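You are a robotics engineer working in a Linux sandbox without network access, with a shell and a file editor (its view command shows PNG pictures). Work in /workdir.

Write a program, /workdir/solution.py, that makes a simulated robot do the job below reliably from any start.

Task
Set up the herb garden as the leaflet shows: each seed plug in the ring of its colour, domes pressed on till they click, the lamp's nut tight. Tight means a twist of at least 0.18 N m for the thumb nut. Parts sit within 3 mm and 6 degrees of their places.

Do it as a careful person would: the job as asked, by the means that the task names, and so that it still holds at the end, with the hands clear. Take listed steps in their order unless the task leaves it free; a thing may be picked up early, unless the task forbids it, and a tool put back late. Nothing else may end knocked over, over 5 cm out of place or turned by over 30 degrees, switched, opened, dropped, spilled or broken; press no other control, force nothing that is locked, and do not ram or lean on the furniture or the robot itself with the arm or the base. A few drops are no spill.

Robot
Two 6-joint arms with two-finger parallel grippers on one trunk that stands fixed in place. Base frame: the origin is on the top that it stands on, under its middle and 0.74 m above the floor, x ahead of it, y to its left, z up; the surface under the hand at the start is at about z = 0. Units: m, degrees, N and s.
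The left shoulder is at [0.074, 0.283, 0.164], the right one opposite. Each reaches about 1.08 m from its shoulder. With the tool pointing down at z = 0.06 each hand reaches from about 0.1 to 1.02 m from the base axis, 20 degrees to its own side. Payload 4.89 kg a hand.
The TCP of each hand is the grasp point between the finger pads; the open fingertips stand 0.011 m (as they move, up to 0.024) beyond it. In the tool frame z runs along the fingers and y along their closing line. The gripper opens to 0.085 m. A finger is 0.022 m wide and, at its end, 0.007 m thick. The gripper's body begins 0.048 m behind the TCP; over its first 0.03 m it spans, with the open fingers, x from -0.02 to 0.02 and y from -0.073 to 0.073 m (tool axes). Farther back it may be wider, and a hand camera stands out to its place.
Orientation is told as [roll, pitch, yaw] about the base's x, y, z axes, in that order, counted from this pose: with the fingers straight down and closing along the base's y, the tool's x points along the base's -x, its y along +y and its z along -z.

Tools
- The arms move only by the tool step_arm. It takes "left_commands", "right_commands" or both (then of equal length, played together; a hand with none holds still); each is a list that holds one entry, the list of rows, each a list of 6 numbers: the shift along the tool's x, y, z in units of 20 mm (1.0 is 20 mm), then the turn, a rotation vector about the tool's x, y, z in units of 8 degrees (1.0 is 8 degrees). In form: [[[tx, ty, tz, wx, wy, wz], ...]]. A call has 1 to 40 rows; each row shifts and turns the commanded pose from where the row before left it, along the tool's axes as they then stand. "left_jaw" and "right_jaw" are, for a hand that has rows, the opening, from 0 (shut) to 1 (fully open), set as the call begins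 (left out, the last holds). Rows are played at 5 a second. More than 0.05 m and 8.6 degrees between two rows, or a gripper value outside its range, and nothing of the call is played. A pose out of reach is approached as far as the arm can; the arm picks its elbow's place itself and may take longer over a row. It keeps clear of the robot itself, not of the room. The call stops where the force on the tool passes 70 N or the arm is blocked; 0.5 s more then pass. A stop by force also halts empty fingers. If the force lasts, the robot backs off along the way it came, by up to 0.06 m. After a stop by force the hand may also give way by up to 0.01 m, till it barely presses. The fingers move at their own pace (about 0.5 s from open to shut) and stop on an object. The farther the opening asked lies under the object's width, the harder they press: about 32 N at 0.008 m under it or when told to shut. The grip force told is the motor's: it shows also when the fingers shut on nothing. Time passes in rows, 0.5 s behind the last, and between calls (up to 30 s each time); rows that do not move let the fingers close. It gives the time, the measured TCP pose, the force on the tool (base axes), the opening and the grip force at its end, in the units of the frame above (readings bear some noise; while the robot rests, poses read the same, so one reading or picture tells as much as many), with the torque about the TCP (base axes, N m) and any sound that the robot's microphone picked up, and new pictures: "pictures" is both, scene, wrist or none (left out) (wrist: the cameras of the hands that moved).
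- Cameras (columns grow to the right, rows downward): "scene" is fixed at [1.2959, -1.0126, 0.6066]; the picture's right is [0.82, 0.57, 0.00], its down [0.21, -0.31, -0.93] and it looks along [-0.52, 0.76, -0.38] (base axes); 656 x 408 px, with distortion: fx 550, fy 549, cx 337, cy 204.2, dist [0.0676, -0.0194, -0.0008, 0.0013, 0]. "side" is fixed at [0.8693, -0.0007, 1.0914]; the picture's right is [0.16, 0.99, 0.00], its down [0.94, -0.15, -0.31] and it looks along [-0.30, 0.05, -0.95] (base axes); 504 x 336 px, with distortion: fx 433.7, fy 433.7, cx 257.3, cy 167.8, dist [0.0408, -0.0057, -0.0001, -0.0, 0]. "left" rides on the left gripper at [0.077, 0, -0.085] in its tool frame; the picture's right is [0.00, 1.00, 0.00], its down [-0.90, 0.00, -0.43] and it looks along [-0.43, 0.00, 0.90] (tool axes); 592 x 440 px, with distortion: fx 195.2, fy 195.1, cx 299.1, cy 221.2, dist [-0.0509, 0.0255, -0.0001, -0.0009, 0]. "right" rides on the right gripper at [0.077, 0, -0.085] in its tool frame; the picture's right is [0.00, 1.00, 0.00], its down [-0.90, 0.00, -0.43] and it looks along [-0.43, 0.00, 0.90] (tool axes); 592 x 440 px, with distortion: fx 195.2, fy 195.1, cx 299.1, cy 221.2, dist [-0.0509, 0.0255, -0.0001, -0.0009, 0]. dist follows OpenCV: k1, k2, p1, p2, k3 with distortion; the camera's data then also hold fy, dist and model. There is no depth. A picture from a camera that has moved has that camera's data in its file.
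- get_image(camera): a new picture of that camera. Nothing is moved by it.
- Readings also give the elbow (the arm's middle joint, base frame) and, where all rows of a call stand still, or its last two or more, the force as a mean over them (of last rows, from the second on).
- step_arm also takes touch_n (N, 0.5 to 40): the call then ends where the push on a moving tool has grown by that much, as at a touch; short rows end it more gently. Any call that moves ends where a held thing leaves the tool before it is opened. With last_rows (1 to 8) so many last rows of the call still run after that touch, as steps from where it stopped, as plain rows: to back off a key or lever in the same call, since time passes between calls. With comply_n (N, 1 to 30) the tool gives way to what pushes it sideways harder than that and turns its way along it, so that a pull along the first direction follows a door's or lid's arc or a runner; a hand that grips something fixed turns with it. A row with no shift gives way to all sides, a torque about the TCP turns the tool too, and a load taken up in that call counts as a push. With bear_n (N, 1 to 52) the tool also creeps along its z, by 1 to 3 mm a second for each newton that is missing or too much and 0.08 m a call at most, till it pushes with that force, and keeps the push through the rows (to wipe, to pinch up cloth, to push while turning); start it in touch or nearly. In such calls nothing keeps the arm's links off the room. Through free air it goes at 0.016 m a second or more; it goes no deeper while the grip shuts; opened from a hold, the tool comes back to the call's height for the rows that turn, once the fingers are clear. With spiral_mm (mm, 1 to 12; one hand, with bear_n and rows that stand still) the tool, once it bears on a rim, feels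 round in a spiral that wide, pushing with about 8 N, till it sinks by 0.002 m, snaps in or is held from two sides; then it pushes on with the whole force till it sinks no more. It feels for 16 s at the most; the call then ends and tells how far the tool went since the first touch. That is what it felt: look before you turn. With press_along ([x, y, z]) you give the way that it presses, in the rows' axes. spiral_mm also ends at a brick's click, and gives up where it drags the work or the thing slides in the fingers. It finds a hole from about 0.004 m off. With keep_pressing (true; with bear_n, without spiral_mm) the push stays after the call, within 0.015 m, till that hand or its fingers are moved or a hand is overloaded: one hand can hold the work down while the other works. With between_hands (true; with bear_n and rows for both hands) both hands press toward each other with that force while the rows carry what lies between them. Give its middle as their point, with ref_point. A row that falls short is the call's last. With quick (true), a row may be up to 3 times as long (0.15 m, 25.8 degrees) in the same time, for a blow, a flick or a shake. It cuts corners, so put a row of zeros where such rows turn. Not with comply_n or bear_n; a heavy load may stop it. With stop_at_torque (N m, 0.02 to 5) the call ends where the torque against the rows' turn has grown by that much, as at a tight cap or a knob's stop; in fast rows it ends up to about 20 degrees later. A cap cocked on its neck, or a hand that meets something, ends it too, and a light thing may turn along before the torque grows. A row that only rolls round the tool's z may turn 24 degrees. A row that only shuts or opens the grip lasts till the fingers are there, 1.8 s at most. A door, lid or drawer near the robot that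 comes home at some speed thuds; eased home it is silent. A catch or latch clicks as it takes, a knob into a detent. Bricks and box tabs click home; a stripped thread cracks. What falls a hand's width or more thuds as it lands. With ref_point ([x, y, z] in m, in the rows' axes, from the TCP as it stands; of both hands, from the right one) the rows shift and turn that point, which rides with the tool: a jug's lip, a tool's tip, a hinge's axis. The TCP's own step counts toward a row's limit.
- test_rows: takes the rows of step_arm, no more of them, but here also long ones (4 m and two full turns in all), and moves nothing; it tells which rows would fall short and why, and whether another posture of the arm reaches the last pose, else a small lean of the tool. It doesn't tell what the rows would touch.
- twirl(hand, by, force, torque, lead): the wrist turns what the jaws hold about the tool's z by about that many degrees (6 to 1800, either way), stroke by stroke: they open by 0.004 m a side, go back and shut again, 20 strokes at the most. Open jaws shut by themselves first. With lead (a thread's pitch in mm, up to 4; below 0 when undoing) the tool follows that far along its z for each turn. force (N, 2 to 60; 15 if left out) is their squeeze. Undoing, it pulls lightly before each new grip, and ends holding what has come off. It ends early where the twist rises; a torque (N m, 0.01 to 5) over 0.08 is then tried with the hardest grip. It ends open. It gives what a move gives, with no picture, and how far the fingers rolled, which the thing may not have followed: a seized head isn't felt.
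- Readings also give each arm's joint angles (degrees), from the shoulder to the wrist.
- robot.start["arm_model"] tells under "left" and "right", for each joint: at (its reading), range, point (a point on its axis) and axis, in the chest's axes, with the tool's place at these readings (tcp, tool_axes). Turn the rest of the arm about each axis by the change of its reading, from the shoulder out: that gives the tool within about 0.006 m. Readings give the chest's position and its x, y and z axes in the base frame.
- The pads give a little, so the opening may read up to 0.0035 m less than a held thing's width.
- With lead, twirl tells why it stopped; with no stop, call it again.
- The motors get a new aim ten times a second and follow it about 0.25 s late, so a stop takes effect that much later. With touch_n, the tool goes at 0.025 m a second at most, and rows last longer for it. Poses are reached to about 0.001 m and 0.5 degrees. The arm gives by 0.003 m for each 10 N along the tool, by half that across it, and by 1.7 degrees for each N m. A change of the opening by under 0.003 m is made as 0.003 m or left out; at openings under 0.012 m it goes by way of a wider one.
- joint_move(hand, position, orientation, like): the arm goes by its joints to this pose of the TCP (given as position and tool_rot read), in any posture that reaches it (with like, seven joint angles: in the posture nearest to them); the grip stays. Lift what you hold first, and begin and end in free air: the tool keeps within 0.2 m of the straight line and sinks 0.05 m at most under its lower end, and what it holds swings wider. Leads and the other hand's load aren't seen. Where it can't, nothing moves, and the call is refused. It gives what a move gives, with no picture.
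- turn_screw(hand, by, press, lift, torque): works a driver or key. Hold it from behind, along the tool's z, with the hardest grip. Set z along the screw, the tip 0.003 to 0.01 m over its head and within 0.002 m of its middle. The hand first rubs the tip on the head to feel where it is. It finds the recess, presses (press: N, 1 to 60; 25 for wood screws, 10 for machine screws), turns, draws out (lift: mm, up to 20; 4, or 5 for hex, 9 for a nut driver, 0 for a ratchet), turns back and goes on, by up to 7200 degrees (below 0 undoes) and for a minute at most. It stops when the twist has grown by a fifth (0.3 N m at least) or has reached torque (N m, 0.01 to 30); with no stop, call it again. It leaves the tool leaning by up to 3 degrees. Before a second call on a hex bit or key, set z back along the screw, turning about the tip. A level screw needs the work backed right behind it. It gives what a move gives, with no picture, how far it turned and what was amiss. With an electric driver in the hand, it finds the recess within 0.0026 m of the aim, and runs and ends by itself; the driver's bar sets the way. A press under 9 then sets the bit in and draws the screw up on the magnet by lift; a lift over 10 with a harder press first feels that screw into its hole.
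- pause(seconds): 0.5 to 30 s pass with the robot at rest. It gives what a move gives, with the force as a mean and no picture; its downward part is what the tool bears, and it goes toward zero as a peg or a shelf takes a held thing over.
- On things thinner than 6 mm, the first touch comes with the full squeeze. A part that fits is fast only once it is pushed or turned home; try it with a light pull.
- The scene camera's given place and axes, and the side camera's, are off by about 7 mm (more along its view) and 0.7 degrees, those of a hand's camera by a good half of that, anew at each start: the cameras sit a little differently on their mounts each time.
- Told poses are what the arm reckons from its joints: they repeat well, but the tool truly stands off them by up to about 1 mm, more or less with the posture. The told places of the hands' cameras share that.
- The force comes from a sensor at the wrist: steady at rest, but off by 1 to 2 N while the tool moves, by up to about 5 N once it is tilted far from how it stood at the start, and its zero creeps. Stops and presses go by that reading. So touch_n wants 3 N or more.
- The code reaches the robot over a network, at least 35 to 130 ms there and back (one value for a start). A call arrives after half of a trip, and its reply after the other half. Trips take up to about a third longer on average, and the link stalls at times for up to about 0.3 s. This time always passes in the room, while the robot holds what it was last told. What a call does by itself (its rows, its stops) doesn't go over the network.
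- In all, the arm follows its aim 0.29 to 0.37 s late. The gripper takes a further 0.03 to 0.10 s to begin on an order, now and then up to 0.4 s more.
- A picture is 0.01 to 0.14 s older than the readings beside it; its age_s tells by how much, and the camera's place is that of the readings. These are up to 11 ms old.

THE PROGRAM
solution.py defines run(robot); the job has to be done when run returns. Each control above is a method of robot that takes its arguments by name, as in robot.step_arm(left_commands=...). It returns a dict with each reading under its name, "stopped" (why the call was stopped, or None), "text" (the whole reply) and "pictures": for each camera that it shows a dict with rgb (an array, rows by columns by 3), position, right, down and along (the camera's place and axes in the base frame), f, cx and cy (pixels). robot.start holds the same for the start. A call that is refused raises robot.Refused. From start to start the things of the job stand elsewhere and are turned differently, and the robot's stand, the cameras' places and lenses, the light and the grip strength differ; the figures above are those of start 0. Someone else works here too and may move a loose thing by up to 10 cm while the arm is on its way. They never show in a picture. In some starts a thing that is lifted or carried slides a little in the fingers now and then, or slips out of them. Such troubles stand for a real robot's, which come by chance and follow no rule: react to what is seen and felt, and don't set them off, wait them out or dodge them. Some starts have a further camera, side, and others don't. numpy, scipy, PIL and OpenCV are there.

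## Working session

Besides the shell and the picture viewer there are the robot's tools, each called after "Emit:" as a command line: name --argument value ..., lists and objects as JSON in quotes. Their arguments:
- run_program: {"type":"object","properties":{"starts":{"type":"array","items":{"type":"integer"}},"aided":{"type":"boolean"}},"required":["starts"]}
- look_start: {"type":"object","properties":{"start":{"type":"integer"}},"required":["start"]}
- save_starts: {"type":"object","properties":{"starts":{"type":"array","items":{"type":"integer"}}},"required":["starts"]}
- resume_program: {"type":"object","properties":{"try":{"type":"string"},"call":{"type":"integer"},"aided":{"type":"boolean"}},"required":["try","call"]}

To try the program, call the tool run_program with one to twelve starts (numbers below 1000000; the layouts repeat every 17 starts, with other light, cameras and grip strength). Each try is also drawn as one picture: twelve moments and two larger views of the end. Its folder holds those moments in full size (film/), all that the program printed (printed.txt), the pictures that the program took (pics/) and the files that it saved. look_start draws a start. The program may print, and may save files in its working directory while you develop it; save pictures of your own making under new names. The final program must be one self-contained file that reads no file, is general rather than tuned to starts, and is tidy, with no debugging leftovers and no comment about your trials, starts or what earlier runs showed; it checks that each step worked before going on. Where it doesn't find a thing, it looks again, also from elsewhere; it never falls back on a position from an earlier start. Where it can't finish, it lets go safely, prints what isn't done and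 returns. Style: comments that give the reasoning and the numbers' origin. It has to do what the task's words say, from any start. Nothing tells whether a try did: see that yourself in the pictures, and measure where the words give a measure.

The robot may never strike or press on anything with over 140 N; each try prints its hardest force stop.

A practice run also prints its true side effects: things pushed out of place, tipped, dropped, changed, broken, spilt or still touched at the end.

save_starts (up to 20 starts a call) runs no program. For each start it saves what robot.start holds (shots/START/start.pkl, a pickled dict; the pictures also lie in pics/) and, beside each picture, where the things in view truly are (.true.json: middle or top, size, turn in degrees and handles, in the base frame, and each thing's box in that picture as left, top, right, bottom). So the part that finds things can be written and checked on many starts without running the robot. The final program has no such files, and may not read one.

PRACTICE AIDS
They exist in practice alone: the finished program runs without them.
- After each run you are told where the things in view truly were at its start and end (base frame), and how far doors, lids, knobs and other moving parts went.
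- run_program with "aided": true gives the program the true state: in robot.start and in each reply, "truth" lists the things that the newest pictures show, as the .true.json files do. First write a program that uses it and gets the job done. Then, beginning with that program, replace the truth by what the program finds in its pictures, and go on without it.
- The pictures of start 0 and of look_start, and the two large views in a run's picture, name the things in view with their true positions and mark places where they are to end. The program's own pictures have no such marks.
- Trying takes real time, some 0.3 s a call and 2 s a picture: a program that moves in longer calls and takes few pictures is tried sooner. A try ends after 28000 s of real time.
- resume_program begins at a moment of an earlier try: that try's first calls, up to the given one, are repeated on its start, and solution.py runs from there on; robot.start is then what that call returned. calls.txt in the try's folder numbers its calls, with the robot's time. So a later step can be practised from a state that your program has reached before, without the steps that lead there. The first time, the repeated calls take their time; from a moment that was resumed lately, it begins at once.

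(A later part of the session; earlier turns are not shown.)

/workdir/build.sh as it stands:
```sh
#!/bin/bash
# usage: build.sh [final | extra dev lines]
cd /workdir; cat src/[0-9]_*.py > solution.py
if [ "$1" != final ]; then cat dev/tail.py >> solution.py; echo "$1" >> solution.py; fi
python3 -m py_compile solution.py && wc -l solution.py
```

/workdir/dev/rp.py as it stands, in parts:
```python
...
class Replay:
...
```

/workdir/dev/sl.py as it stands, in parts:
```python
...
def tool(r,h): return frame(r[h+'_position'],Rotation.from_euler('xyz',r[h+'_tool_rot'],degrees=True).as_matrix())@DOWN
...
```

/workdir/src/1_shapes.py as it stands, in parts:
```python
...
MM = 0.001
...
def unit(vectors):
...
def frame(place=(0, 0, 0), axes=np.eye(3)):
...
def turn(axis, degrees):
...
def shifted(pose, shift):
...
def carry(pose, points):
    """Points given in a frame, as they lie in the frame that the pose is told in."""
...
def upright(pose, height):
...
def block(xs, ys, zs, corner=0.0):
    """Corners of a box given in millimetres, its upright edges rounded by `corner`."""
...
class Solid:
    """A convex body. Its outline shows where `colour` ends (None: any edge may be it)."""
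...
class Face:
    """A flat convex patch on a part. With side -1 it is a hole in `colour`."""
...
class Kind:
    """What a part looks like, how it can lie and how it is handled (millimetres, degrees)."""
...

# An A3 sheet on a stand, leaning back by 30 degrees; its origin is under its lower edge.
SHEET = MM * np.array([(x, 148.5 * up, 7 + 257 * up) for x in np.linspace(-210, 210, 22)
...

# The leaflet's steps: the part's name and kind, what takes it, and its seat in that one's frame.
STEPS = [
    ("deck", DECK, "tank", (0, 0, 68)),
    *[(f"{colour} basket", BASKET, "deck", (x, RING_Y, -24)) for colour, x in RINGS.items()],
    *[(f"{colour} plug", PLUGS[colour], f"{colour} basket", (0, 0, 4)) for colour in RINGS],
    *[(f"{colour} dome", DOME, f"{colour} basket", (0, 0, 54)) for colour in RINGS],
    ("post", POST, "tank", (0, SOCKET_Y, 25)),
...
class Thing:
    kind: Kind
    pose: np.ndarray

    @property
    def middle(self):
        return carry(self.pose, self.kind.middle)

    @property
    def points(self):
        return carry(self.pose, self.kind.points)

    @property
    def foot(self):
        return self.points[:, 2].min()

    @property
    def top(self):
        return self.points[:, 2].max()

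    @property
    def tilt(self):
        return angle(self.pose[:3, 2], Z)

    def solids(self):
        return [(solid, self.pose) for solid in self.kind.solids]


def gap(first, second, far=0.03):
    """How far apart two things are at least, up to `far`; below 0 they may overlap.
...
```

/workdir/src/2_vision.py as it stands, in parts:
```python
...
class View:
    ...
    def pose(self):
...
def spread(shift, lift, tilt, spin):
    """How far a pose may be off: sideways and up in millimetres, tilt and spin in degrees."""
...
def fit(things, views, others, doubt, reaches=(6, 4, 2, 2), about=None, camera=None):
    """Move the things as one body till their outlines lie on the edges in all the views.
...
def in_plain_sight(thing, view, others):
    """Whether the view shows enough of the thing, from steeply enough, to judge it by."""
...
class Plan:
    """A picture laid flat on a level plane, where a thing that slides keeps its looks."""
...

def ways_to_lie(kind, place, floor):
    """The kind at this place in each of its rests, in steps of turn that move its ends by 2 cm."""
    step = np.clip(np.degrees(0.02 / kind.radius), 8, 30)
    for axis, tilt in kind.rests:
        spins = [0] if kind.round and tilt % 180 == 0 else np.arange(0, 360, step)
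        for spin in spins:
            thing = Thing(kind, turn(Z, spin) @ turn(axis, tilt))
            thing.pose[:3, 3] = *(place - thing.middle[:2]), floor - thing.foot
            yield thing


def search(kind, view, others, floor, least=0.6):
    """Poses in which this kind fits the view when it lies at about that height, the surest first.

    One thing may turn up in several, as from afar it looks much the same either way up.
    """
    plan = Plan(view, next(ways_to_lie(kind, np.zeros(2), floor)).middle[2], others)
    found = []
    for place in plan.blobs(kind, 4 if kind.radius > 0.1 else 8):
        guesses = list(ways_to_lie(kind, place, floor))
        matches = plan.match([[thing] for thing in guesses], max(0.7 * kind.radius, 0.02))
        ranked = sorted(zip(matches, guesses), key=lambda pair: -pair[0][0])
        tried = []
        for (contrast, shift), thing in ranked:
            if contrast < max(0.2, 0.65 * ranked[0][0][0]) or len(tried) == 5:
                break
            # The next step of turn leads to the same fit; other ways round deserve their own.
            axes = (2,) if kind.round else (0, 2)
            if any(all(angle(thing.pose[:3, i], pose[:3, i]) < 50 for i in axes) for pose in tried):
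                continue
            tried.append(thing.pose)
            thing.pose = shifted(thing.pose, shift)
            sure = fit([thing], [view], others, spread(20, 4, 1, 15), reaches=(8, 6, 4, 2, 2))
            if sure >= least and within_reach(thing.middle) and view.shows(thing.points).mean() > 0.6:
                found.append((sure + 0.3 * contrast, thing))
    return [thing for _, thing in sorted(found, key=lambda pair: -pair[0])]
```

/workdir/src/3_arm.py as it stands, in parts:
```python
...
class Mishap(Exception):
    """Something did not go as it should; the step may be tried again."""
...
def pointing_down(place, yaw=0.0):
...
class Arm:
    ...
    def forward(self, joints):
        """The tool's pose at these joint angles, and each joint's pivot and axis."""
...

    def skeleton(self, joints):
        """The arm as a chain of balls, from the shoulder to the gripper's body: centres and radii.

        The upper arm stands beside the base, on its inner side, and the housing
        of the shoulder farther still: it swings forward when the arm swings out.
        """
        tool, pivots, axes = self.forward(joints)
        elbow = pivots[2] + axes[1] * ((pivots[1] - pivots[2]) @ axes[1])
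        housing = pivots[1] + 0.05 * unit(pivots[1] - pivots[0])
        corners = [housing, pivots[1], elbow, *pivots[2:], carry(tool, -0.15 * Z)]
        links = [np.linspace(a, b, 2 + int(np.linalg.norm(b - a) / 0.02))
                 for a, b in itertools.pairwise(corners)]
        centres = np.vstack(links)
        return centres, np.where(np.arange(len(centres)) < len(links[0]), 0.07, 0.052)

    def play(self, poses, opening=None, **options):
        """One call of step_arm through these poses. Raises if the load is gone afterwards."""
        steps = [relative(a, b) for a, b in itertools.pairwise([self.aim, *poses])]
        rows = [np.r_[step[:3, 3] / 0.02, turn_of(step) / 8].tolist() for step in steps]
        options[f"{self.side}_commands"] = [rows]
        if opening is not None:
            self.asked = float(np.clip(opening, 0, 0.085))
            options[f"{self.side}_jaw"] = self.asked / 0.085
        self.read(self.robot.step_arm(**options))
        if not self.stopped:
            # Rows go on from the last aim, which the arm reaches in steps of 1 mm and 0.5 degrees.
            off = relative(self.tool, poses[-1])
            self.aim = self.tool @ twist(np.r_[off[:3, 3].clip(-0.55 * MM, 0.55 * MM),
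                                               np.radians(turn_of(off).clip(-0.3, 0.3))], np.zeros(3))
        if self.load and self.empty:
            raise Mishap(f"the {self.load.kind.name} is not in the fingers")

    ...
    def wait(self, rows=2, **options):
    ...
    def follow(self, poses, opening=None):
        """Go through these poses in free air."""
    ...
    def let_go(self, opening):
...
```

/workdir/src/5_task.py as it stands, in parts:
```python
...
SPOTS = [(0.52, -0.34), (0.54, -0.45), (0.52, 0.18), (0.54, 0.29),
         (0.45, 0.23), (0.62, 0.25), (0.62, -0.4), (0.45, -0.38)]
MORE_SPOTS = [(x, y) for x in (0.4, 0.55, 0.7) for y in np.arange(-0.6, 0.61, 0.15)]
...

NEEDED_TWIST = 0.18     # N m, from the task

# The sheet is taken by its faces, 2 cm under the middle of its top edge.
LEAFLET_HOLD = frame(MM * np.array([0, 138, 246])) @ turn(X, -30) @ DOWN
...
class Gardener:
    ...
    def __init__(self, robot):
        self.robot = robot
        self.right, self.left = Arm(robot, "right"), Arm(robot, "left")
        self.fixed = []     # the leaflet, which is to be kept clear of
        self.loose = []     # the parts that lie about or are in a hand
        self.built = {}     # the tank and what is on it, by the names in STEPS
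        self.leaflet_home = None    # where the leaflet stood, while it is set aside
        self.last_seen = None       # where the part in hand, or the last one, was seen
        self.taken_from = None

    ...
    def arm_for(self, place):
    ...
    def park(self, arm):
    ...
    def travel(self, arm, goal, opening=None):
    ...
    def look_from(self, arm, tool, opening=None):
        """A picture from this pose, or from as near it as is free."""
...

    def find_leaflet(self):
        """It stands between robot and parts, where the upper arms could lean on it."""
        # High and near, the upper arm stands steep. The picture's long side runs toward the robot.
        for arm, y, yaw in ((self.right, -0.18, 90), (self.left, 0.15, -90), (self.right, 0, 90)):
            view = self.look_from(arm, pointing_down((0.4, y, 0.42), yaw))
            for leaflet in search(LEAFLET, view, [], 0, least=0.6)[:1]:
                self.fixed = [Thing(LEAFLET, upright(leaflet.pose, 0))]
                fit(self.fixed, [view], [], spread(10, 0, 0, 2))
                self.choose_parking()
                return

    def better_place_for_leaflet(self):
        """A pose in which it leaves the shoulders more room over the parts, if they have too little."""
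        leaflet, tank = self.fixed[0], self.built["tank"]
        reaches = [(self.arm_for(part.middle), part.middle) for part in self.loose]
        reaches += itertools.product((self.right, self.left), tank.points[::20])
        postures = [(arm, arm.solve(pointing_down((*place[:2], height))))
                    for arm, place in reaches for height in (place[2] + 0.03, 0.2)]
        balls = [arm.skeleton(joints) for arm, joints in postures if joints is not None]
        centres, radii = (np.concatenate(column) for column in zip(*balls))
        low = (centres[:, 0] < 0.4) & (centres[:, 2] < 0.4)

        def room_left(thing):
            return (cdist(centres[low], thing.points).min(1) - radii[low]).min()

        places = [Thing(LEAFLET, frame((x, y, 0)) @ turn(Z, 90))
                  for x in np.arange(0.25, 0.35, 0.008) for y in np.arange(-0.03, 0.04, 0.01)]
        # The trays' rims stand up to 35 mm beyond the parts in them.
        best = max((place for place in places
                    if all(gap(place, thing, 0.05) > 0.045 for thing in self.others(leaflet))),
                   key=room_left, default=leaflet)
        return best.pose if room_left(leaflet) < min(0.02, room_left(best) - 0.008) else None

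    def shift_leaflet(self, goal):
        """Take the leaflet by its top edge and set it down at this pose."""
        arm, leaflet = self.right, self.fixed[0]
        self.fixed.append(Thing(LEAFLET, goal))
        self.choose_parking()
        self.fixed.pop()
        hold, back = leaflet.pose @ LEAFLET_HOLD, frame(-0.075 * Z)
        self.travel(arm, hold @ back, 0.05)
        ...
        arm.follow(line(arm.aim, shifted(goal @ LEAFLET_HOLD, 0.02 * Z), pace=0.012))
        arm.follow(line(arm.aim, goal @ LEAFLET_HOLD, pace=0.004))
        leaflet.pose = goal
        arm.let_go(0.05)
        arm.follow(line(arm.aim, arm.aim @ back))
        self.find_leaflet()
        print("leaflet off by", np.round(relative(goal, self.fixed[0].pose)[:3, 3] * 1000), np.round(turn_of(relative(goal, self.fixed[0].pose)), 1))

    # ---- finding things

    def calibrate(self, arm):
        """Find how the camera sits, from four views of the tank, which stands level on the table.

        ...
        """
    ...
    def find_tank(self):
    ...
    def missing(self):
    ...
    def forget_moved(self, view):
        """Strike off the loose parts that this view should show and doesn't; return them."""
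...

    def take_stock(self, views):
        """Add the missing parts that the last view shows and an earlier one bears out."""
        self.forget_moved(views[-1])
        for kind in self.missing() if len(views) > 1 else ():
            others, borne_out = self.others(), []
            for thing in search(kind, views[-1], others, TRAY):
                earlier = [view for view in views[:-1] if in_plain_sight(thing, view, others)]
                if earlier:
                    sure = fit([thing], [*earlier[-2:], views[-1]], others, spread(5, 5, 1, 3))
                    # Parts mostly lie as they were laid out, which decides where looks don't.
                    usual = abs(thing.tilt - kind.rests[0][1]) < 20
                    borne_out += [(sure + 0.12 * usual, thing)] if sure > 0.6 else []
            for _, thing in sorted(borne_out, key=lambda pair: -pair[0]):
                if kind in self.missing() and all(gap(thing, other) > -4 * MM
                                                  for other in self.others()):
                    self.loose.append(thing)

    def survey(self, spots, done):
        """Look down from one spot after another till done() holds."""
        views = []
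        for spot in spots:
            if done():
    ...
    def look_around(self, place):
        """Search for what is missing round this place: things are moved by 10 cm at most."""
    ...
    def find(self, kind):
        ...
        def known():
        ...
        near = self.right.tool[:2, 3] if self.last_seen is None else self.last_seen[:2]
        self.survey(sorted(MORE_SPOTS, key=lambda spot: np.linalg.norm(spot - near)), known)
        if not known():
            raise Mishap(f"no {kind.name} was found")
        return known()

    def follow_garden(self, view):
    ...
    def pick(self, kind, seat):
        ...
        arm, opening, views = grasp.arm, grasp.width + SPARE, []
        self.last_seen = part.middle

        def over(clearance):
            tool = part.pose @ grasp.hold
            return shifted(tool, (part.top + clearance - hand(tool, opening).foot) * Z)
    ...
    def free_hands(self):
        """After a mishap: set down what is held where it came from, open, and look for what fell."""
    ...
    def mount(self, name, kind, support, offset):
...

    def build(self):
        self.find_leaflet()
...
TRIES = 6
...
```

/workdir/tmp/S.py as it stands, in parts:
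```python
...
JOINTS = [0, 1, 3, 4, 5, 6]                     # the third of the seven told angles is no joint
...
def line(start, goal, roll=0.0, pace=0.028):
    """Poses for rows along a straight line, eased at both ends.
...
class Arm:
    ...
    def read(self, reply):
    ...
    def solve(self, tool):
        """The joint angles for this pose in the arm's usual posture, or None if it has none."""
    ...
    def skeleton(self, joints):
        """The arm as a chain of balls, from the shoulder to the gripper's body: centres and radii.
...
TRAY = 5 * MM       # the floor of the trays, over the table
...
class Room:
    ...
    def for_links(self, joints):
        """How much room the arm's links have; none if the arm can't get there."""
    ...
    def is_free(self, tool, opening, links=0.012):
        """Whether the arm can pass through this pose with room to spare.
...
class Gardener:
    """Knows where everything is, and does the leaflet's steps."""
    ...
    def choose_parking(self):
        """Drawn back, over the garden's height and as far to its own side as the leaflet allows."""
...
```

```bash
cd /workdir/dev; python3 rp.py 012_start12 2>&1 | cut -c1-230 | sed -n 1,120p | grep -v "calibrate" | tail -75
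```

```text
  fit[17] take_stock v[30, 32] 1.00 lamp (374.1 222.1 2.8) yaw 95.9 tilt 0.1 moved [0.1, -0.2, -0.5] err [-1.0, 0.3, -2.1] true yaw 96 tilt 0
  search v32 ['post (516.7 122.8 18.7) yaw -174.2 tilt 90.7', 'post (495.8 326.8 16.6) yaw 5.9 tilt 89.4', 'post (520.2 123.2 15.2) yaw 149.2 tilt 89.9']
  fit[18] take_stock v[30, 32] 0.98 post (516.3 123.2 22.0) yaw -174.3 tilt 90.6 moved [-0.2, 0.4, 3.5] err [0.0, 0.1, -1.1] true yaw -174 tilt 90
  fit[19] take_stock v[30, 32] 0.80 post (495.7 327.1 20.3) yaw 5.8 tilt 89.6 moved [-0.3, 0.3, 3.5] err [2.1, -21.8, -0.8] true yaw -174 tilt 90
  fit[20] take_stock v[30, 32] 0.55 post (511.9 122.5 16.5) yaw 57.7 tilt 89.8 moved [-5.0, -0.3, 1.5] err [-2.0, -0.3, -5.1] true yaw -174 tilt 90
  search v32 ['green plug (572.2 277.5 2.3) yaw -2.6 tilt 0.1', 'green plug (579.8 276.4 75.2) yaw -0.0 tilt 179.8', 'green plug (579.7 276.1 75.1) yaw -0.5 tilt 179.9']
  fit[21] take_stock v[30, 32] 0.99 green plug (571.9 277.8 3.6) yaw -2.7 tilt 0.2 moved [-0.4, 0.3, 1.2] err [0.8, -0.2, -1.4] true yaw 96 tilt 0
  fit[22] take_stock v[30, 32] 0.38 green plug (577.8 277.9 82.1) yaw 0.0 tilt 179.6 moved [-2.1, 1.3, 6.9] err [6.6, -0.3, 7.1] true yaw 96 tilt 0
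  fit[23] take_stock v[30, 32] 0.29 green plug (578.6 277.5 79.5) yaw -0.5 tilt 179.6 moved [-1.2, 1.3, 4.4] err [7.4, -0.6, 4.5] true yaw 96 tilt 0
  search v32 ['orange plug (579.3 208.8 2.5) yaw 1.8 tilt 0.4', 'orange plug (586.2 203.0 75.2) yaw 2.8 tilt 179.8', 'orange plug (698.8 -256.2 18.0) yaw 73.5 tilt 83.0']
  fit[24] take_stock v[30, 32] 0.94 orange plug (578.5 209.3 4.1) yaw 1.7 tilt 0.6 moved [-0.8, 0.6, 1.5] err [-0.6, -0.3, -0.9] true yaw 96 tilt 0
  fit[25] take_stock v[30, 32] 0.48 orange plug (582.2 205.4 79.3) yaw 2.8 tilt 179.3 moved [-3.8, 2.5, 4.1] err [3.6, -4.5, 4.3] true yaw 96 tilt 0
  fit[26] take_stock v[27, 32] 0.15 orange plug (694.1 -257.5 14.7) yaw 73.8 tilt 82.9 moved [-4.7, -1.2, -3.3] err [148.4, -477.2, -21.0] true yaw 96 tilt 0
  search v32 ['nut (564.2 342.2 4.8) yaw -0.0 tilt 0.0', 'nut (554.5 341.5 19.9) yaw 88.8 tilt 90.1', 'nut (559.2 335.2 19.7) yaw 151.1 tilt 90.1', 'nut (567.3 348.7 19.6) yaw -32.9 tilt 89.9']
  fit[27] take_stock v[30, 32] 1.00 nut (564.6 342.3 4.0) yaw 0.0 tilt 0.1 moved [0.4, 0.1, -0.8] err [-0.4, 0.3, -1.0] true yaw 96 tilt 0
  fit[28] take_stock v[30, 32] 0.72 nut (555.4 341.3 17.6) yaw 88.8 tilt 90.2 moved [0.9, -0.2, -2.3] err [-1.6, -0.9, 4.6] true yaw 96 tilt 0
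  fit[29] take_stock v[30, 32] 0.78 nut (559.0 333.3 17.5) yaw 151.5 tilt 90.1 moved [-0.2, -1.9, -2.2] err [-2.2, -1.7, 4.5] true yaw 96 tilt 0
  fit[30] take_stock v[30, 32] 0.63 nut (568.1 348.8 19.5) yaw -32.9 tilt 89.8 moved [0.8, 0.1, -0.0] err [-1.3, 0.1, 6.6] true yaw 96 tilt 0
  fit[31] take_stock v[30, 32] 0.61 nut (573.9 342.3 17.3) yaw -84.2 tilt 89.8 moved [1.0, -0.0, -2.4] err [0.9, -0.5, 4.4] true yaw 96 tilt 0
  search v32 ['dome (442.2 317.0 28.0) yaw -84.0 tilt 89.7']
  fit[32] take_stock v[30, 32] 0.73 dome (441.9 317.1 24.1) yaw -83.6 tilt 89.3 moved [-0.2, 0.0, -3.8] err [-143.8, 588.1, 1.3] true yaw 87 tilt 0
    #33 t=101 step_ l rows 8 {'left_jaw': 1.0} -> p [449.3, 230.1, 239.4] rot [0.1, 0.2, -0.2] F [0.9, 0.2, 0.9] w 85.2 g 0  
  fit[34] forget_moved v[34] 0.51 dome (458.0 143.2 27.5) yaw -84.4 tilt 90.7 moved [-2.4, -0.4, -0.6] err [-127.8, 414.4, 4.3] true yaw 87 tilt 0
  search v34 ['lamp (373.7 222.1 1.1) yaw 95.8 tilt 0.1']
  fit[40] take_stock v[30, 32, 34] 1.00 lamp (373.8 222.1 1.6) yaw 95.9 tilt 0.1 moved [0.1, 0.0, 0.4] err [-1.2, 0.3, -3.4] true yaw 96 tilt 0
  search v34 ['dome (550.6 -270.0 28.9) yaw 135.4 tilt 90.0', 'dome (543.7 -259.5 29.4) yaw 92.0 tilt 90.0', 'dome (567.6 -270.7 28.9) yaw -154.7 tilt 90.0', 'dome (554.1 -242.1 28.9) yaw 25.1 tilt 90.0']
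  fit[41] take_stock v[27, 34] 0.46 dome (553.0 -277.2 29.0) yaw 135.8 tilt 90.1 moved [2.3, -7.1, 0.1] err [-2.5, 8.6, 6.0] true yaw 87 tilt 0
  fit[42] take_stock v[27, 34] 0.53 dome (548.4 -268.8 33.3) yaw 92.9 tilt 90.1 moved [4.7, -9.0, 3.9] err [-1.8, 5.1, 10.3] true yaw 87 tilt 0
  fit[43] take_stock v[27, 34] 0.57 dome (570.7 -280.9 30.9) yaw -154.4 tilt 90.0 moved [3.0, -10.2, 2.0] err [-5.0, 8.2, 7.9] true yaw 87 tilt 0
  fit[44] take_stock v[27, 34] 0.56 dome (557.0 -252.1 31.0) yaw 25.5 tilt 90.0 moved [3.0, -9.9, 2.0] err [-3.3, 4.8, 8.0] true yaw 87 tilt 0
  fit[45] take_stock v[27, 34] 0.54 dome (580.8 -267.0 33.2) yaw -86.7 tilt 89.9 moved [4.7, -10.7, 3.9] err [-5.0, 5.0, 10.2] true yaw 87 tilt 0
    #35 t=106 step_ l rows 11 {'left_jaw': 1.0} -> p [620.0, 250.5, 239.5] rot [0.0, 0.2, -0.2] F [-0.1, 0.0, 0.1] w 85.2 g 0  
  fit[47] forget_moved v[36] 0.40 dome (457.1 144.3 28.2) yaw -85.0 tilt 90.3 moved [-3.3, 1.0, 0.3] err [-128.7, 415.8, 5.1] true yaw 87 tilt 0
Looking from elsewhere: the right arm can't get there.
    #37 t=114 step_ l rows 21 {} -> p [349.3, 450.4, 380.0] rot [0.0, 0.2, -0.2] F [0.5, -0.4, 0.0] w 85.2 g 0  
    #38 t=117 step_ r rows 13 {'right_jaw': 1.0} -> p [449.5, -280.1, 240.1] rot [-0.1, -0.1, 0.0] F [-0.6, 0.1, 0.8] w 85.2 g 0  
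  search v39 ['deck (390.3 -353.3 5.5) yaw 86.9 tilt 0.2', 'deck (390.3 -353.3 5.5) yaw 86.9 tilt 0.1']
  fit[52] take_stock v[27, 39] 0.86 deck (390.1 -353.0 5.9) yaw 86.9 tilt 0.2 moved [-0.1, 0.3, 0.4] err [-0.9, 1.0, 0.4] true yaw 87 tilt 0
  fit[53] take_stock v[27, 39] 0.86 deck (390.1 -353.0 5.9) yaw 86.9 tilt 0.2 moved [-0.1, 0.3, 0.4] err [-0.9, 1.0, 0.4] true yaw 87 tilt 0
  search v39 ['basket (481.8 -447.7 4.1) yaw -2.5 tilt 0.0', 'basket (481.8 -447.8 3.8) yaw -4.0 tilt 0.1', 'basket (486.9 -358.6 4.6) yaw 0.0 tilt 0.4', 'basket (491.8 -269.2 4.4) yaw 0.5 tilt 0.3']
  fit[54] take_stock v[27, 39] 0.85 basket (481.8 -448.0 4.3) yaw -2.5 tilt 0.2 moved [0.1, -0.3, 0.3] err [-1.1, -0.0, -1.2] true yaw 87 tilt 0
  fit[55] take_stock v[27, 39] 0.87 basket (481.7 -447.8 4.6) yaw -4.0 tilt 0.2 moved [-0.1, 0.0, 0.8] err [-1.3, 0.2, -0.9] true yaw 87 tilt 0
  fit[56] take_stock v[27, 39] 0.74 basket (486.5 -358.3 4.7) yaw -0.1 tilt 0.6 moved [-0.4, 0.2, 0.1] err [-1.3, -0.5, -0.8] true yaw 87 tilt 0
  fit[57] take_stock v[27, 39] 0.73 basket (491.3 -269.2 4.7) yaw 0.5 tilt 0.6 moved [-0.3, 0.0, 0.3] err [-0.4, -0.2, -0.8] true yaw 87 tilt 0
  fit[58] take_stock v[27, 39] 0.63 basket (493.1 -363.7 65.0) yaw -3.2 tilt 179.6 moved [-1.5, -0.0, 1.5] err [5.2, -5.9, 0.5] true yaw 87 tilt 0
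  search v39 ['dome (567.9 -273.9 4.5) yaw -0.3 tilt 0.1', 'dome (567.8 -273.8 4.6) yaw -0.5 tilt 0.0', 'dome (557.8 -452.7 4.6) yaw 0.1 tilt 0.0', 'dome (562.5 -362.9 4.7) yaw -1.7 tilt 0.0']
  fit[59] take_stock v[27, 39] 0.89 dome (568.4 -273.4 3.3) yaw -0.1 tilt 0.1 moved [0.5, 0.4, -1.3] err [0.4, -0.5, -1.9] true yaw 87 tilt 0
  fit[60] take_stock v[27, 39] 0.89 dome (568.4 -273.4 3.2) yaw -0.3 tilt 0.2 moved [0.6, 0.4, -1.4] err [0.4, -0.4, -1.9] true yaw 87 tilt 0
  fit[61] take_stock v[27, 39] 0.99 dome (558.0 -452.8 4.3) yaw 0.3 tilt 0.0 moved [0.2, -0.1, -0.3] err [-1.0, -0.8, -0.8] true yaw 87 tilt 0
  fit[62] take_stock v[27, 39] 0.95 dome (563.0 -363.1 3.9) yaw -1.8 tilt 0.1 moved [0.5, -0.1, -0.8] err [-1.0, -1.0, -1.3] true yaw 87 tilt 0
  fit[63] take_stock v[27, 39] 0.95 dome (563.0 -363.1 3.9) yaw -1.8 tilt 0.1 moved [0.5, -0.2, -0.8] err [-1.0, -1.0, -1.3] true yaw 87 tilt 0
  fit[64] take_stock v[27, 39] 0.99 dome (558.0 -452.8 4.2) yaw 1.1 tilt 0.1 moved [0.2, -0.1, -0.4] err [-1.0, -0.8, -0.9] true yaw 87 tilt 0
  fit[65] take_stock v[27, 39] 0.88 dome (567.8 -273.3 35.5) yaw -0.0 tilt 179.9 moved [2.9, 0.6, -4.4] err [-0.2, -0.3, -5.3] true yaw 87 tilt 0
  fit[66] take_stock v[27, 39] 0.88 dome (567.8 -273.3 35.7) yaw 0.6 tilt 179.9 moved [2.8, 0.6, -4.3] err [-0.2, -0.3, -5.2] true yaw 87 tilt 0
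  fit[67] take_stock v[27, 39] 0.94 dome (557.0 -451.3 37.4) yaw 1.2 tilt 179.9 moved [1.7, -1.1, -2.6] err [-2.0, 0.7, -3.4] true yaw 87 tilt 0
  fit[68] take_stock v[27, 39] 0.90 dome (562.4 -362.4 36.4) yaw 0.1 tilt 179.9 moved [2.4, -0.7, -3.6] err [-1.6, -0.4, -4.5] true yaw 87 tilt 0
  fit[69] take_stock v[27, 39] 0.90 dome (562.4 -362.4 36.4) yaw -0.2 tilt 180.0 moved [2.5, -0.7, -3.6] err [-1.6, -0.4, -4.5] true yaw 87 tilt 0
  fit[70] take_stock v[27, 39] 0.51 dome (542.0 -360.0 26.5) yaw 81.8 tilt 90.2 moved [1.2, -0.3, -2.3] err [-4.4, -0.6, 3.4] true yaw 87 tilt 0
  fit[71] take_stock v[27, 39] 0.84 dome (545.7 -434.2 27.1) yaw 35.7 tilt 90.0 moved [1.0, -0.5, -1.7] err [-2.9, 3.3, 4.1] true yaw 87 tilt 0
  fit[72] take_stock v[27, 39] 0.86 dome (563.9 -459.9 27.0) yaw -144.6 tilt 90.1 moved [1.0, -0.5, -1.7] err [-5.4, 6.6, 3.9] true yaw 87 tilt 0
  fit[73] take_stock v[27, 39] 0.51 dome (550.7 -280.4 25.7) yaw 109.3 tilt 90.1 moved [3.5, 0.5, -3.1] err [-0.4, -1.5, 2.7] true yaw 87 tilt 0
  fit[74] take_stock v[27, 39] 0.76 dome (545.5 -349.1 28.1) yaw 51.0 tilt 90.2 moved [0.3, -0.2, -0.9] err [-4.6, 1.7, 5.0] true yaw 87 tilt 0
  fit[75] take_stock v[27, 39] 0.83 dome (545.7 -434.4 26.7) yaw 35.7 tilt 90.0 moved [1.0, -0.7, -2.0] err [-2.9, 3.1, 3.7] true yaw 87 tilt 0
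  fit[76] take_stock v[27, 39] 0.79 dome (570.0 -370.1 27.5) yaw -133.3 tilt 89.8 moved [0.2, -0.6, -1.5] err [-7.0, 4.1, 4.5] true yaw 87 tilt 0
  fit[77] take_stock v[27, 39] 0.51 dome (539.5 -457.3 27.4) yaw 122.8 tilt 90.2 moved [2.5, 0.3, -2.0] err [-4.5, 4.4, 4.4] true yaw 87 tilt 0
  fit[78] take_stock v[27, 39] 0.46 dome (540.6 -458.0 27.4) yaw 122.8 tilt 90.2 moved [3.4, -0.3, -1.9] err [-3.4, 3.7, 4.3] true yaw 87 tilt 0
  fit[79] take_stock v[27, 39] 0.62 dome (566.7 -437.6 27.9) yaw -53.6 tilt 89.9 moved [2.3, 0.4, -1.4] err [-6.7, 3.8, 4.9] true yaw 87 tilt 0
  fit[80] take_stock v[27, 39] 0.69 dome (561.5 -430.9 29.4) yaw -29.5 tilt 90.1 moved [-0.3, 0.4, 0.1] err [-6.3, 5.6, 6.4] true yaw 87 tilt 0
  fit[81] take_stock v[34, 36, 39] 0.45 dome (425.8 141.9 29.1) yaw 93.9 tilt 89.9 moved [-4.4, -0.0, 0.5] err [-124.4, 416.1, 6.1] true yaw 87 tilt 0
  fit[82] take_stock v[34, 36, 39] 0.45 dome (425.8 142.0 29.1) yaw 93.9 tilt 89.9 moved [-4.4, 0.3, 0.4] err [-124.4, 416.2, 6.2] true yaw 87 tilt 0
  fit[83] take_stock v[27, 39] 0.56 dome (572.1 -349.6 27.4) yaw -53.7 tilt 89.8 moved [1.8, 0.4, -2.0] err [-6.3, 1.9, 4.5] true yaw 87 tilt 0
  fit[84] take_stock v[27, 39] 0.47 dome (574.2 -260.9 29.6) yaw -36.0 tilt 90.0 moved [0.2, -0.9, 0.9] err [-4.3, -2.3, 6.6] true yaw 87 tilt 0
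  fit[85] take_stock v[27, 39] 0.55 dome (572.1 -349.7 27.5) yaw -54.3 tilt 89.9 moved [2.2, 0.3, -1.6] err [-6.3, 1.9, 4.6] true yaw 87 tilt 0
  fit[86] take_stock v[27, 39] 0.58 dome (577.6 -286.5 25.6) yaw -141.2 tilt 90.1 moved [2.1, 0.6, -3.0] err [-1.6, 0.4, 2.5] true yaw 87 tilt 0
  fit[87] take_stock v[27, 39] 0.53 dome (544.6 -368.1 27.8) yaw 123.0 tilt 90.1 moved [-0.7, 1.4, -1.5] err [-4.5, 3.6, 4.7] true yaw 87 tilt 0
```

```bash
cd /workdir; python3 - <<'E'
import re
p='src/1_shapes.py'; s=open(p).read()
old=s[s.index('# An A3 sheet on a stand'):s.index("# The leaflet's steps")]
new='''# An A3 sheet leaning back by 30 degrees, on a plate with two gussets. Its origin is
# under its lower edge. The points lie close, since the arms' room is measured to them.
SHEET = MM * np.array([(x, 148.5 * up, 7 + 257 * up) for x in np.linspace(-210, 210, 22)
                       for up in np.linspace(0, 1, 12)])
STAND = MM * np.array([(x, 183 - 63 * up, 213 * up) for x in (-127, 127)
                       for up in np.linspace(0, 1, 12)])
LEAFLET = Kind("leaflet", "paper", [
    Solid(np.vstack([SHEET, STAND, block((-210, 210), (0, 193), (0,))]), "paper", drawn=False),
    Face(SHEET[[0, 11, -12, -1]], "paper", unit(np.array([0, -257, 148.5]))),
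])

'''
open(p,'w').write(s.replace(old,new))
E
cd dev; cat > q1.py <<'E'
from rp import *
R=Replay('012_start3'); g=Gardener(R)
L=Thing(LEAFLET,frame((.332,-.147,0))@turn(Z,84))
for a in [g.right]:
  for i in (14,30,60):
    r=R.log[i-1][2]
    j=np.array(r['right_joint angles'])[JOINTS]; c,rad=a.skeleton(j); d=cdist(c,L.points).min(1)-rad; k=d.argmin()
    print(i,np.round(r['right_position'],3),j[:3],'clear %.0f at ball %d'%(d.min()*1000,k),c[k].round(3),L.points[cdist(c[k:k+1],L.points).argmin()].round(3))
R=Replay('012_start13'); g=Gardener(R)
g.fixed=[Thing(LEAFLET,frame((.2598,-.0189,0))@turn(Z,91.4))]
g.choose_parking()
for a in (g.right,g.left):
    room=g.room(a); print(a.side,a.tool[:3,3],a.parking[:3,3],a.solve(a.parking),room.for_links(a.solve(a.tool)),room.for_links(a.solve(a.parking)))
    print([round(room.for_links(a.solve(p))*1000,1) for p in line(a.tool,a.parking)])
    print([room.is_free(p,.085,0) for p in line(a.tool,a.parking)])
E
python3 q1.py
```

```text
14 [ 0.35 -0.35  0.38] [-13.2 -30.3 106.8] clear 12 at ball 0 [ 0.103 -0.237  0.164] [ 0.177 -0.258  0.136]
30 [ 0.35  -0.375  0.381] [-18.3 -31.  107.1] clear -4 at ball 0 [ 0.119 -0.241  0.164] [ 0.182 -0.259  0.155]
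60 [ 0.351 -0.375  0.379] [-18.5 -31.1 107.3] clear -4 at ball 0 [ 0.12  -0.242  0.164] [ 0.182 -0.259  0.155]
right [ 0.5152 -0.2227  0.2793] [ 0.35 -0.3   0.38] [ -2.80787945 -27.9951216  105.83123691  77.83762085  89.99646495  -2.80799452] 0.040382259331084115 0.021304165257993612
[np.float64(41.4), np.float64(43.8), np.float64(45.5), np.float64(41.7), np.float64(37.0), np.float64(31.8), np.float64(26.7), np.float64(22.9), np.float64(21.3)]
[True, True, True, True, True, True, True, True, True]
left [0.5283 0.1893 0.2863] [0.30026384 0.44487026 0.38      ] [-39.60942398 -39.31454414 110.08211667  70.76329369  90.00233655 -39.60937174] 0.061298633149770604 0.018089974256920396
[np.float64(60.3), np.float64(57.4), np.float64(52.7), np.float64(46.3), np.float64(38.4), np.float64(29.2), np.float64(18.0), np.float64(6.5), np.float64(-1.8), np.float64(-5.5), np.float64(-2.2), np.float64(6.8), np.float64(15.1), np.float64(18.1)]
[True, True, True, True, True, True, True, True, np.False_, np.False_, np.False_, True, True, True]
```

```bash
cd /workdir; cp -r src tmp/src_before_013; python3 - <<'E'
def sub(p,old,new):
    s=open(p).read(); assert s.count(old)==1,(p,old[:60],s.count(old)); open(p,'w').write(s.replace(old,new))
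def between(p,a,b,new):
    s=open(p).read(); i=s.index(a); j=s.index(b,i) if b else len(s); open(p,'w').write(s[:i]+new+s[j:])
A,V,T,SH='src/3_arm.py','src/2_vision.py','src/5_task.py','src/1_shapes.py'
between(A,'    def skeleton(','    def play(','''    def skeleton(self, joints):
        """The arm as a chain of balls, from the shoulder to the gripper's body: centres and radii.

        The upper arm stands beside the base, on its inner side, and the housing of
        the shoulder farther still. That swings forward when the arm swings out, so
        the arc along which it has come must be free as well.
        """
        tool, pivots, axes = self.forward(joints)
        elbow = pivots[2] + axes[1] * ((pivots[1] - pivots[2]) @ axes[1])
        housing = pivots[1] + 0.05 * unit(pivots[1] - pivots[0])
        arc = [pivots[0] + carry(turn(Z, -self.outward[1] * swing), housing - pivots[0])
               for swing in range(6, 50, 6)]
        corners = [housing, pivots[1], elbow, *pivots[2:], carry(tool, -0.15 * Z)]
        links = [np.linspace(a, b, 2 + int(np.linalg.norm(b - a) / 0.02))
                 for a, b in itertools.pairwise(corners)]
        centres = np.vstack([arc, *links])
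        return centres, np.where(np.arange(len(centres)) < len(arc) + len(links[0]), 0.07, 0.052)

''')
sub(SH,'''    kind: Kind
    pose: np.ndarray
''','''    kind: Kind
    pose: np.ndarray
    sure: float = 1.0   # how well the pictures bore it out when it was found
''')
sub(V,'def ways_to_lie(kind, place, floor):','def ways_to_lie(kind, rests, place, floor):')
sub(V,'''"""The kind at this place in each of its rests, in steps of turn that move its ends by 2 cm."""''','''"""The kind at this place in these rests, in steps of turn that move its ends by 2 cm."""''')
sub(V,'for axis, tilt in kind.rests:','for axis, tilt in rests:')
sub(V,'def search(kind, view, others, floor, least=0.6):','def search(kind, view, others, floor, fallen=False):')
sub(V,'''    One thing may turn up in several, as from afar it looks much the same either way up.
    """
    plan = Plan(view, next(ways_to_lie(kind, np.zeros(2), floor)).middle[2], others)
''','''    A thing that has fallen may lie in any of its rests, and may turn up in
    several, as from afar it looks much the same either way up.
    """
    rests = kind.rests if fallen else kind.rests[:1]
    plan = Plan(view, next(ways_to_lie(kind, rests, np.zeros(2), floor)).middle[2], others)
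''')
sub(V,'list(ways_to_lie(kind, place, floor))','list(ways_to_lie(kind, rests, place, floor))')
sub(V,'if sure >= least and within_reach','if sure > 0.6 and within_reach')

sub(T,'''        self.leaflet_home = None ''','''        self.fallen = set()         # the kinds of which one may have fallen over
        self.leaflet_home = None ''')
between(T,'    def find_leaflet(','    # ---- finding things','''    def find_leaflet(self):
        """It stands between robot and parts, where the upper arms could lean on it."""
        # High and near, the upper arm stands steep. The picture's long side runs toward the robot.
        for arm, y, yaw in ((self.right, -0.18, 90), (self.left, 0.15, -90), (self.right, 0, 90)):
            view = self.look_from(arm, pointing_down((0.4, y, 0.42), yaw))
            for leaflet in search(LEAFLET, view, [], 0)[:1]:
                self.fixed = [Thing(LEAFLET, upright(leaflet.pose, 0))]
                fit(self.fixed, [view], [], spread(10, 0, 0, 2))
                self.choose_parking()
                return True
        return False

    def better_place_for_leaflet(self):
        """A pose in which it leaves the shoulders more room over the parts, if they need it."""
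        leaflet, tank = self.fixed[0], self.built["tank"]
        reaches = [(self.arm_for(part.middle), part.middle) for part in self.loose]
        reaches += [(self.arm_for(spot), (*spot, 0.1)) for spot in SPOTS if self.missing()]
        reaches += itertools.product((self.right, self.left), tank.points[::20])
        postures = [(arm, arm.solve(pointing_down((*place[:2], height))))
                    for arm, place in reaches for height in (place[2] + 0.03, 0.2)]
        balls = [arm.skeleton(joints) for arm, joints in postures if joints is not None]
        centres, radii = (np.concatenate(column) for column in zip(*balls))
        low = (centres[:, 0] < 0.4) & (centres[:, 2] < 0.4)

        def room_left(thing):
            return (cdist(centres[low], thing.points).min(1) - radii[low]).min()

        # It goes farther forward than it stands only when it is known what lies there.
        farthest = leaflet.points[:, 0].max() if self.missing() else 0.35
        places = [Thing(LEAFLET, frame((x, y, 0)) @ turn(Z, 90))
                  for x in np.arange(0.25, farthest, 0.008) for y in np.arange(-0.03, 0.04, 0.01)]
        # The trays' rims stand up to 35 mm beyond the parts in them.
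        best = max((place for place in places
                    if all(gap(place, thing, 0.05) > 0.045 for thing in self.others(leaflet))),
                   key=room_left, default=leaflet)
        return best.pose if room_left(leaflet) < min(0.02, room_left(best) - 0.008) else None

    def carry_leaflet(self, goal):
        """Take the leaflet by its top edge, lift it over the trays' rims and set it at this pose."""
        arm, leaflet = self.right, self.fixed[0]
        self.fixed.append(Thing(LEAFLET, goal))
        self.choose_parking()
        self.fixed.pop()
        hold, back = leaflet.pose @ LEAFLET_HOLD, frame(-0.075 * Z)
        self.travel(arm, hold @ back, 0.05)
        try:
            arm.play(line(arm.aim, hold, pace=0.005), touch_n=4)
            if not arm.stopped:
                arm.wait(4, opening=0)
            if not 1.5 * MM < arm.opening < 6 * MM:     # the sheet is 3 mm thick
                raise Mishap("the fingers did not close on the leaflet")
            arm.follow(line(arm.aim, shifted(hold, 0.02 * Z), pace=0.006))
            arm.follow(line(arm.aim, shifted(goal @ LEAFLET_HOLD, 0.02 * Z), pace=0.012))
            arm.follow(line(arm.aim, goal @ LEAFLET_HOLD, pace=0.004))
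        finally:
            leaflet.pose = upright(arm.tool @ np.linalg.inv(LEAFLET_HOLD), 0)
            arm.let_go(0.05)
            arm.follow(line(arm.aim, arm.aim @ back))

    def shift_leaflet(self, goal):
        for _ in range(TRIES):
            if self.find_leaflet():
                if abs(self.fixed[0].points - carry(goal, LEAFLET.points)).max() < 0.012:
                    return
                try:
                    self.carry_leaflet(goal)
                except Mishap as trouble:
                    print(f"The leaflet has to be taken again: {trouble}.")
        raise Mishap("the leaflet could not be moved")

''')
between(T,'    def take_stock(','    def survey(','''    def take_stock(self, views):
        """Add the missing parts that the last view shows and an earlier one bears out."""
        self.forget_moved(views[-1])
        for kind in self.missing() if len(views) > 1 else ():
            others, borne_out = self.others(), []
            for thing in search(kind, views[-1], others, TRAY, kind in self.fallen):
                earlier = [view for view in views[:-1] if in_plain_sight(thing, view, others)]
                if earlier:
                    thing.sure = fit([thing], [*earlier[-2:], views[-1]], others, spread(5, 5, 1, 3))
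                    # Parts mostly lie as they were laid out, which decides where looks don't.
                    usual = abs(thing.tilt - kind.rests[0][1]) < 20
                    borne_out += [(thing.sure + 0.12 * usual, thing)] if thing.sure > 0.6 else []
            for _, thing in sorted(borne_out, key=lambda pair: -pair[0]):
                # Where two things claim one place, the one that is clearly better borne out stays.
                rivals = [other for other in self.others() if gap(thing, other) < -4 * MM]
                if kind in self.missing() and all(rival in self.loose and rival.kind is not kind
                                                  and rival.sure < thing.sure - 0.1
                                                  for rival in rivals):
                    self.loose = [other for other in self.loose if other not in rivals] + [thing]

''')
sub(T,'''        self.survey(sorted(MORE_SPOTS, key=lambda spot: np.linalg.norm(spot - near)), known)
''','''        if not known():
            self.fallen.add(kind)
        self.survey(sorted(MORE_SPOTS, key=lambda spot: np.linalg.norm(spot - near)), known)
''')
sub(T,'''                self.last_seen = part.middle
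                self.look_around(part.middle)
''','''                self.last_seen = part.middle
                self.fallen.add(part.kind)
                self.look_around(part.middle)
''')
between(T,'    def build(',None,'''    def prepare(self):
        self.find_leaflet()
        self.find_tank()
        self.find_leaflet()     # now with a calibrated camera
        self.survey(SPOTS, lambda: not self.missing())
        if self.fixed and (place := self.better_place_for_leaflet()) is not None:
            self.leaflet_home = self.fixed[0].pose
            self.shift_leaflet(place)
            self.survey(SPOTS, lambda: not self.missing())

    def build(self):
        self.prepare()
        for name, kind, support, offset in STEPS:
            for _ in range(TRIES):
                try:
                    self.mount(name, kind, self.built[support], offset)
                    print(f"Done: {name}.")
                    break
                except Mishap as trouble:
                    print(f"The {name} has to be tried again: {trouble}.")
                    self.free_hands()
            else:
                raise Mishap(f"the {name} could not be fitted")

    def put_leaflet_back(self):
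        if self.leaflet_home is not None:
            self.shift_leaflet(self.leaflet_home)

    def withdraw(self):
        for arm in (self.right, self.left):
            self.park(arm)


def run(robot):
    gardener = Gardener(robot)
    for stage in (gardener.build, gardener.free_hands, gardener.put_leaflet_back, gardener.withdraw):
        try:
            stage()
        except (Mishap, robot.Refused) as trouble:
            print(f"Gave up: {trouble}.")
    left = [name for name, *_ in STEPS if name not in gardener.built]
    print(f"Not done: {', '.join(left)}." if left else "The herb garden is set up.")
''')
sub(T,'NEEDED_TWIST = 0.18     # N m, from the task\n','NEEDED_TWIST = 0.18     # N m, from the task\nTRIES = 6               # for each step\n')
E
cd dev; python3 p5.py; python3 q1.py | tail -6
```

```text
0 now (0.322 -0.092 96) [6, 93, 74, 112] room 26 parts 41 | (0.322 -0.00) [40, 39, 73, 59] room 48 parts 60 | (0.344 -0.00) [53, 49, 90, 76] room 26 parts 38
1 now (0.314 0.024 98) [39, 22, 88, 18] room 61 parts 61 | (0.314 0.01) [17, 25, 67, 37] room 78 parts 81 | (0.343 0.01) [39, 42, 89, 61] room 49 parts 51
2 now (0.305 0.024 88) [18, 19, 92, 67] room 14 parts 21 | (0.305 0.02) [15, 20, 91, 61] room 16 parts 18 | (0.313 0.02) [19, 24, 97, 68] room 8 parts 11
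3 now (0.317 -0.151 82) [-50, 151, 43, 130] room 31 parts 81 | (0.317 0.02) [23, 19, 95, 62] room 60 parts 83 | (0.346 0.02) [43, 39, 119, 86] room 31 parts 54
4 now (0.339 0.005 99) [54, 51, 108, 55] room 33 parts 33 | (0.339 0.01) [34, 38, 88, 68] room 50 parts 52 | (0.372 0.01) [60, 59, 115, 95] room 17 parts 19
5 now (0.305 -0.136 96) [-32, 131, 49, 120] room 32 parts 48 | (0.305 0.02) [15, 12, 70, 31] room 80 parts 80 | (0.327 0.01) [23, 31, 79, 48] room 58 parts 58
6 now (0.316 -0.010 89) [16, 45, 64, 73] room 54 parts 62 | (0.316 0.01) [26, 28, 75, 64] room 58 parts 61 | (0.320 0.01) [28, 30, 77, 67] room 54 parts 57
7 now (0.304 -0.031 89) [-8, 56, 32, 44] room 57 parts 88 | (0.304 0.02) [17, 12, 61, 26] room 59 parts 92 | (0.308 0.02) [20, 14, 63, 29] room 55 parts 89
8 now (0.325 -0.009 81) [3, 53, 53, 70] room 35 parts 54 | (0.325 0.01) [25, 32, 69, 44] room 66 parts 87 | (0.358 0.01) [49, 53, 94, 70] room 33 parts 54
9 now (0.316 0.037 87) [47, 6, 90, 65] room 43 parts 60 | (0.316 -0.00) [35, 36, 72, 62] room 49 parts 57 | (0.327 -0.00) [43, 41, 80, 71] room 38 parts 46
10 now (0.295 -0.085 97) [-33, 88, 39, 60] room 59 parts 74 | (0.295 0.02) [11, 8, 58, 7] room 84 parts 111 | (0.320 0.01) [21, 28, 68, 26] room 59 parts 85
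11 now (0.298 -0.056 101) [-10, 59, 69, 68] room 39 parts 60 | (0.298 0.02) [12, 12, 66, 34] room 74 parts 91 | (0.338 0.02) [39, 35, 94, 67] room 35 parts 51
12 now (0.256 -0.069 89) [-39, 48, 4, 72] room 71 parts 87 | (0.256 0.02) [-5, 3, 51, 15] room 72 parts 92 | (0.260 0.02) [-3, 4, 53, 17] room 69 parts 88
13 now (0.263 -0.019 91) [-27, 8, 29, 36] room 54 parts 75 | (0.263 0.02) [-3, -3, 55, 18] room 58 parts 83 | (0.267 0.02) [-1, 0, 58, 21] room 54 parts 79
14 now (0.288 -0.018 82) [-10, 39, 33, 58] room 52 parts 99 | (0.288 0.01) [16, 18, 54, 32] room 81 parts 101 | (0.318 -0.00) [36, 39, 70, 57] room 52 parts 72
15 now (0.308 -0.104 97) [-8, 94, 82, 136] room 45 parts 60 | (0.308 -0.00) [29, 29, 75, 73] room 56 parts 79 | (0.334 -0.00) [46, 46, 96, 95] room 30 parts 53
16 now (0.313 -0.023 98) [19, 50, 76, 56] room 27 parts 57 | (0.313 0.02) [23, 19, 73, 45] room 48 parts 72 | (0.343 0.01) [38, 44, 89, 70] room 19 parts 44
right [ 0.5152 -0.2227  0.2793] [ 0.35 -0.3   0.38] [ -2.80787945 -27.9951216  105.83123691  77.83762085  89.99646495  -2.80799452] 0.040382259331084115 0.021304165257993612
[np.float64(41.4), np.float64(43.8), np.float64(45.5), np.float64(41.7), np.float64(37.0), np.float64(31.8), np.float64(26.7), np.float64(22.9), np.float64(21.3)]
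[True, True, True, True, True, True, True, True, True]
left [0.5283 0.1893 0.2863] [0.35 0.3  0.38] [ -2.79155083 -27.99065961 105.82677643  77.83190053  90.00233672  -2.79151555] 0.061298633149770604 0.023888629557435884
[np.float64(60.6), np.float64(58.7), np.float64(55.6), np.float64(51.4), np.float64(46.4), np.float64(40.6), np.float64(34.8), np.float64(29.5), np.float64(25.7), np.float64(23.9)]
[True, True, True, True, True, True, True, True, True, True]
```

```bash
cd /workdir; ./build.sh "TRIES = 3"
```

```text
1598 solution.py
```

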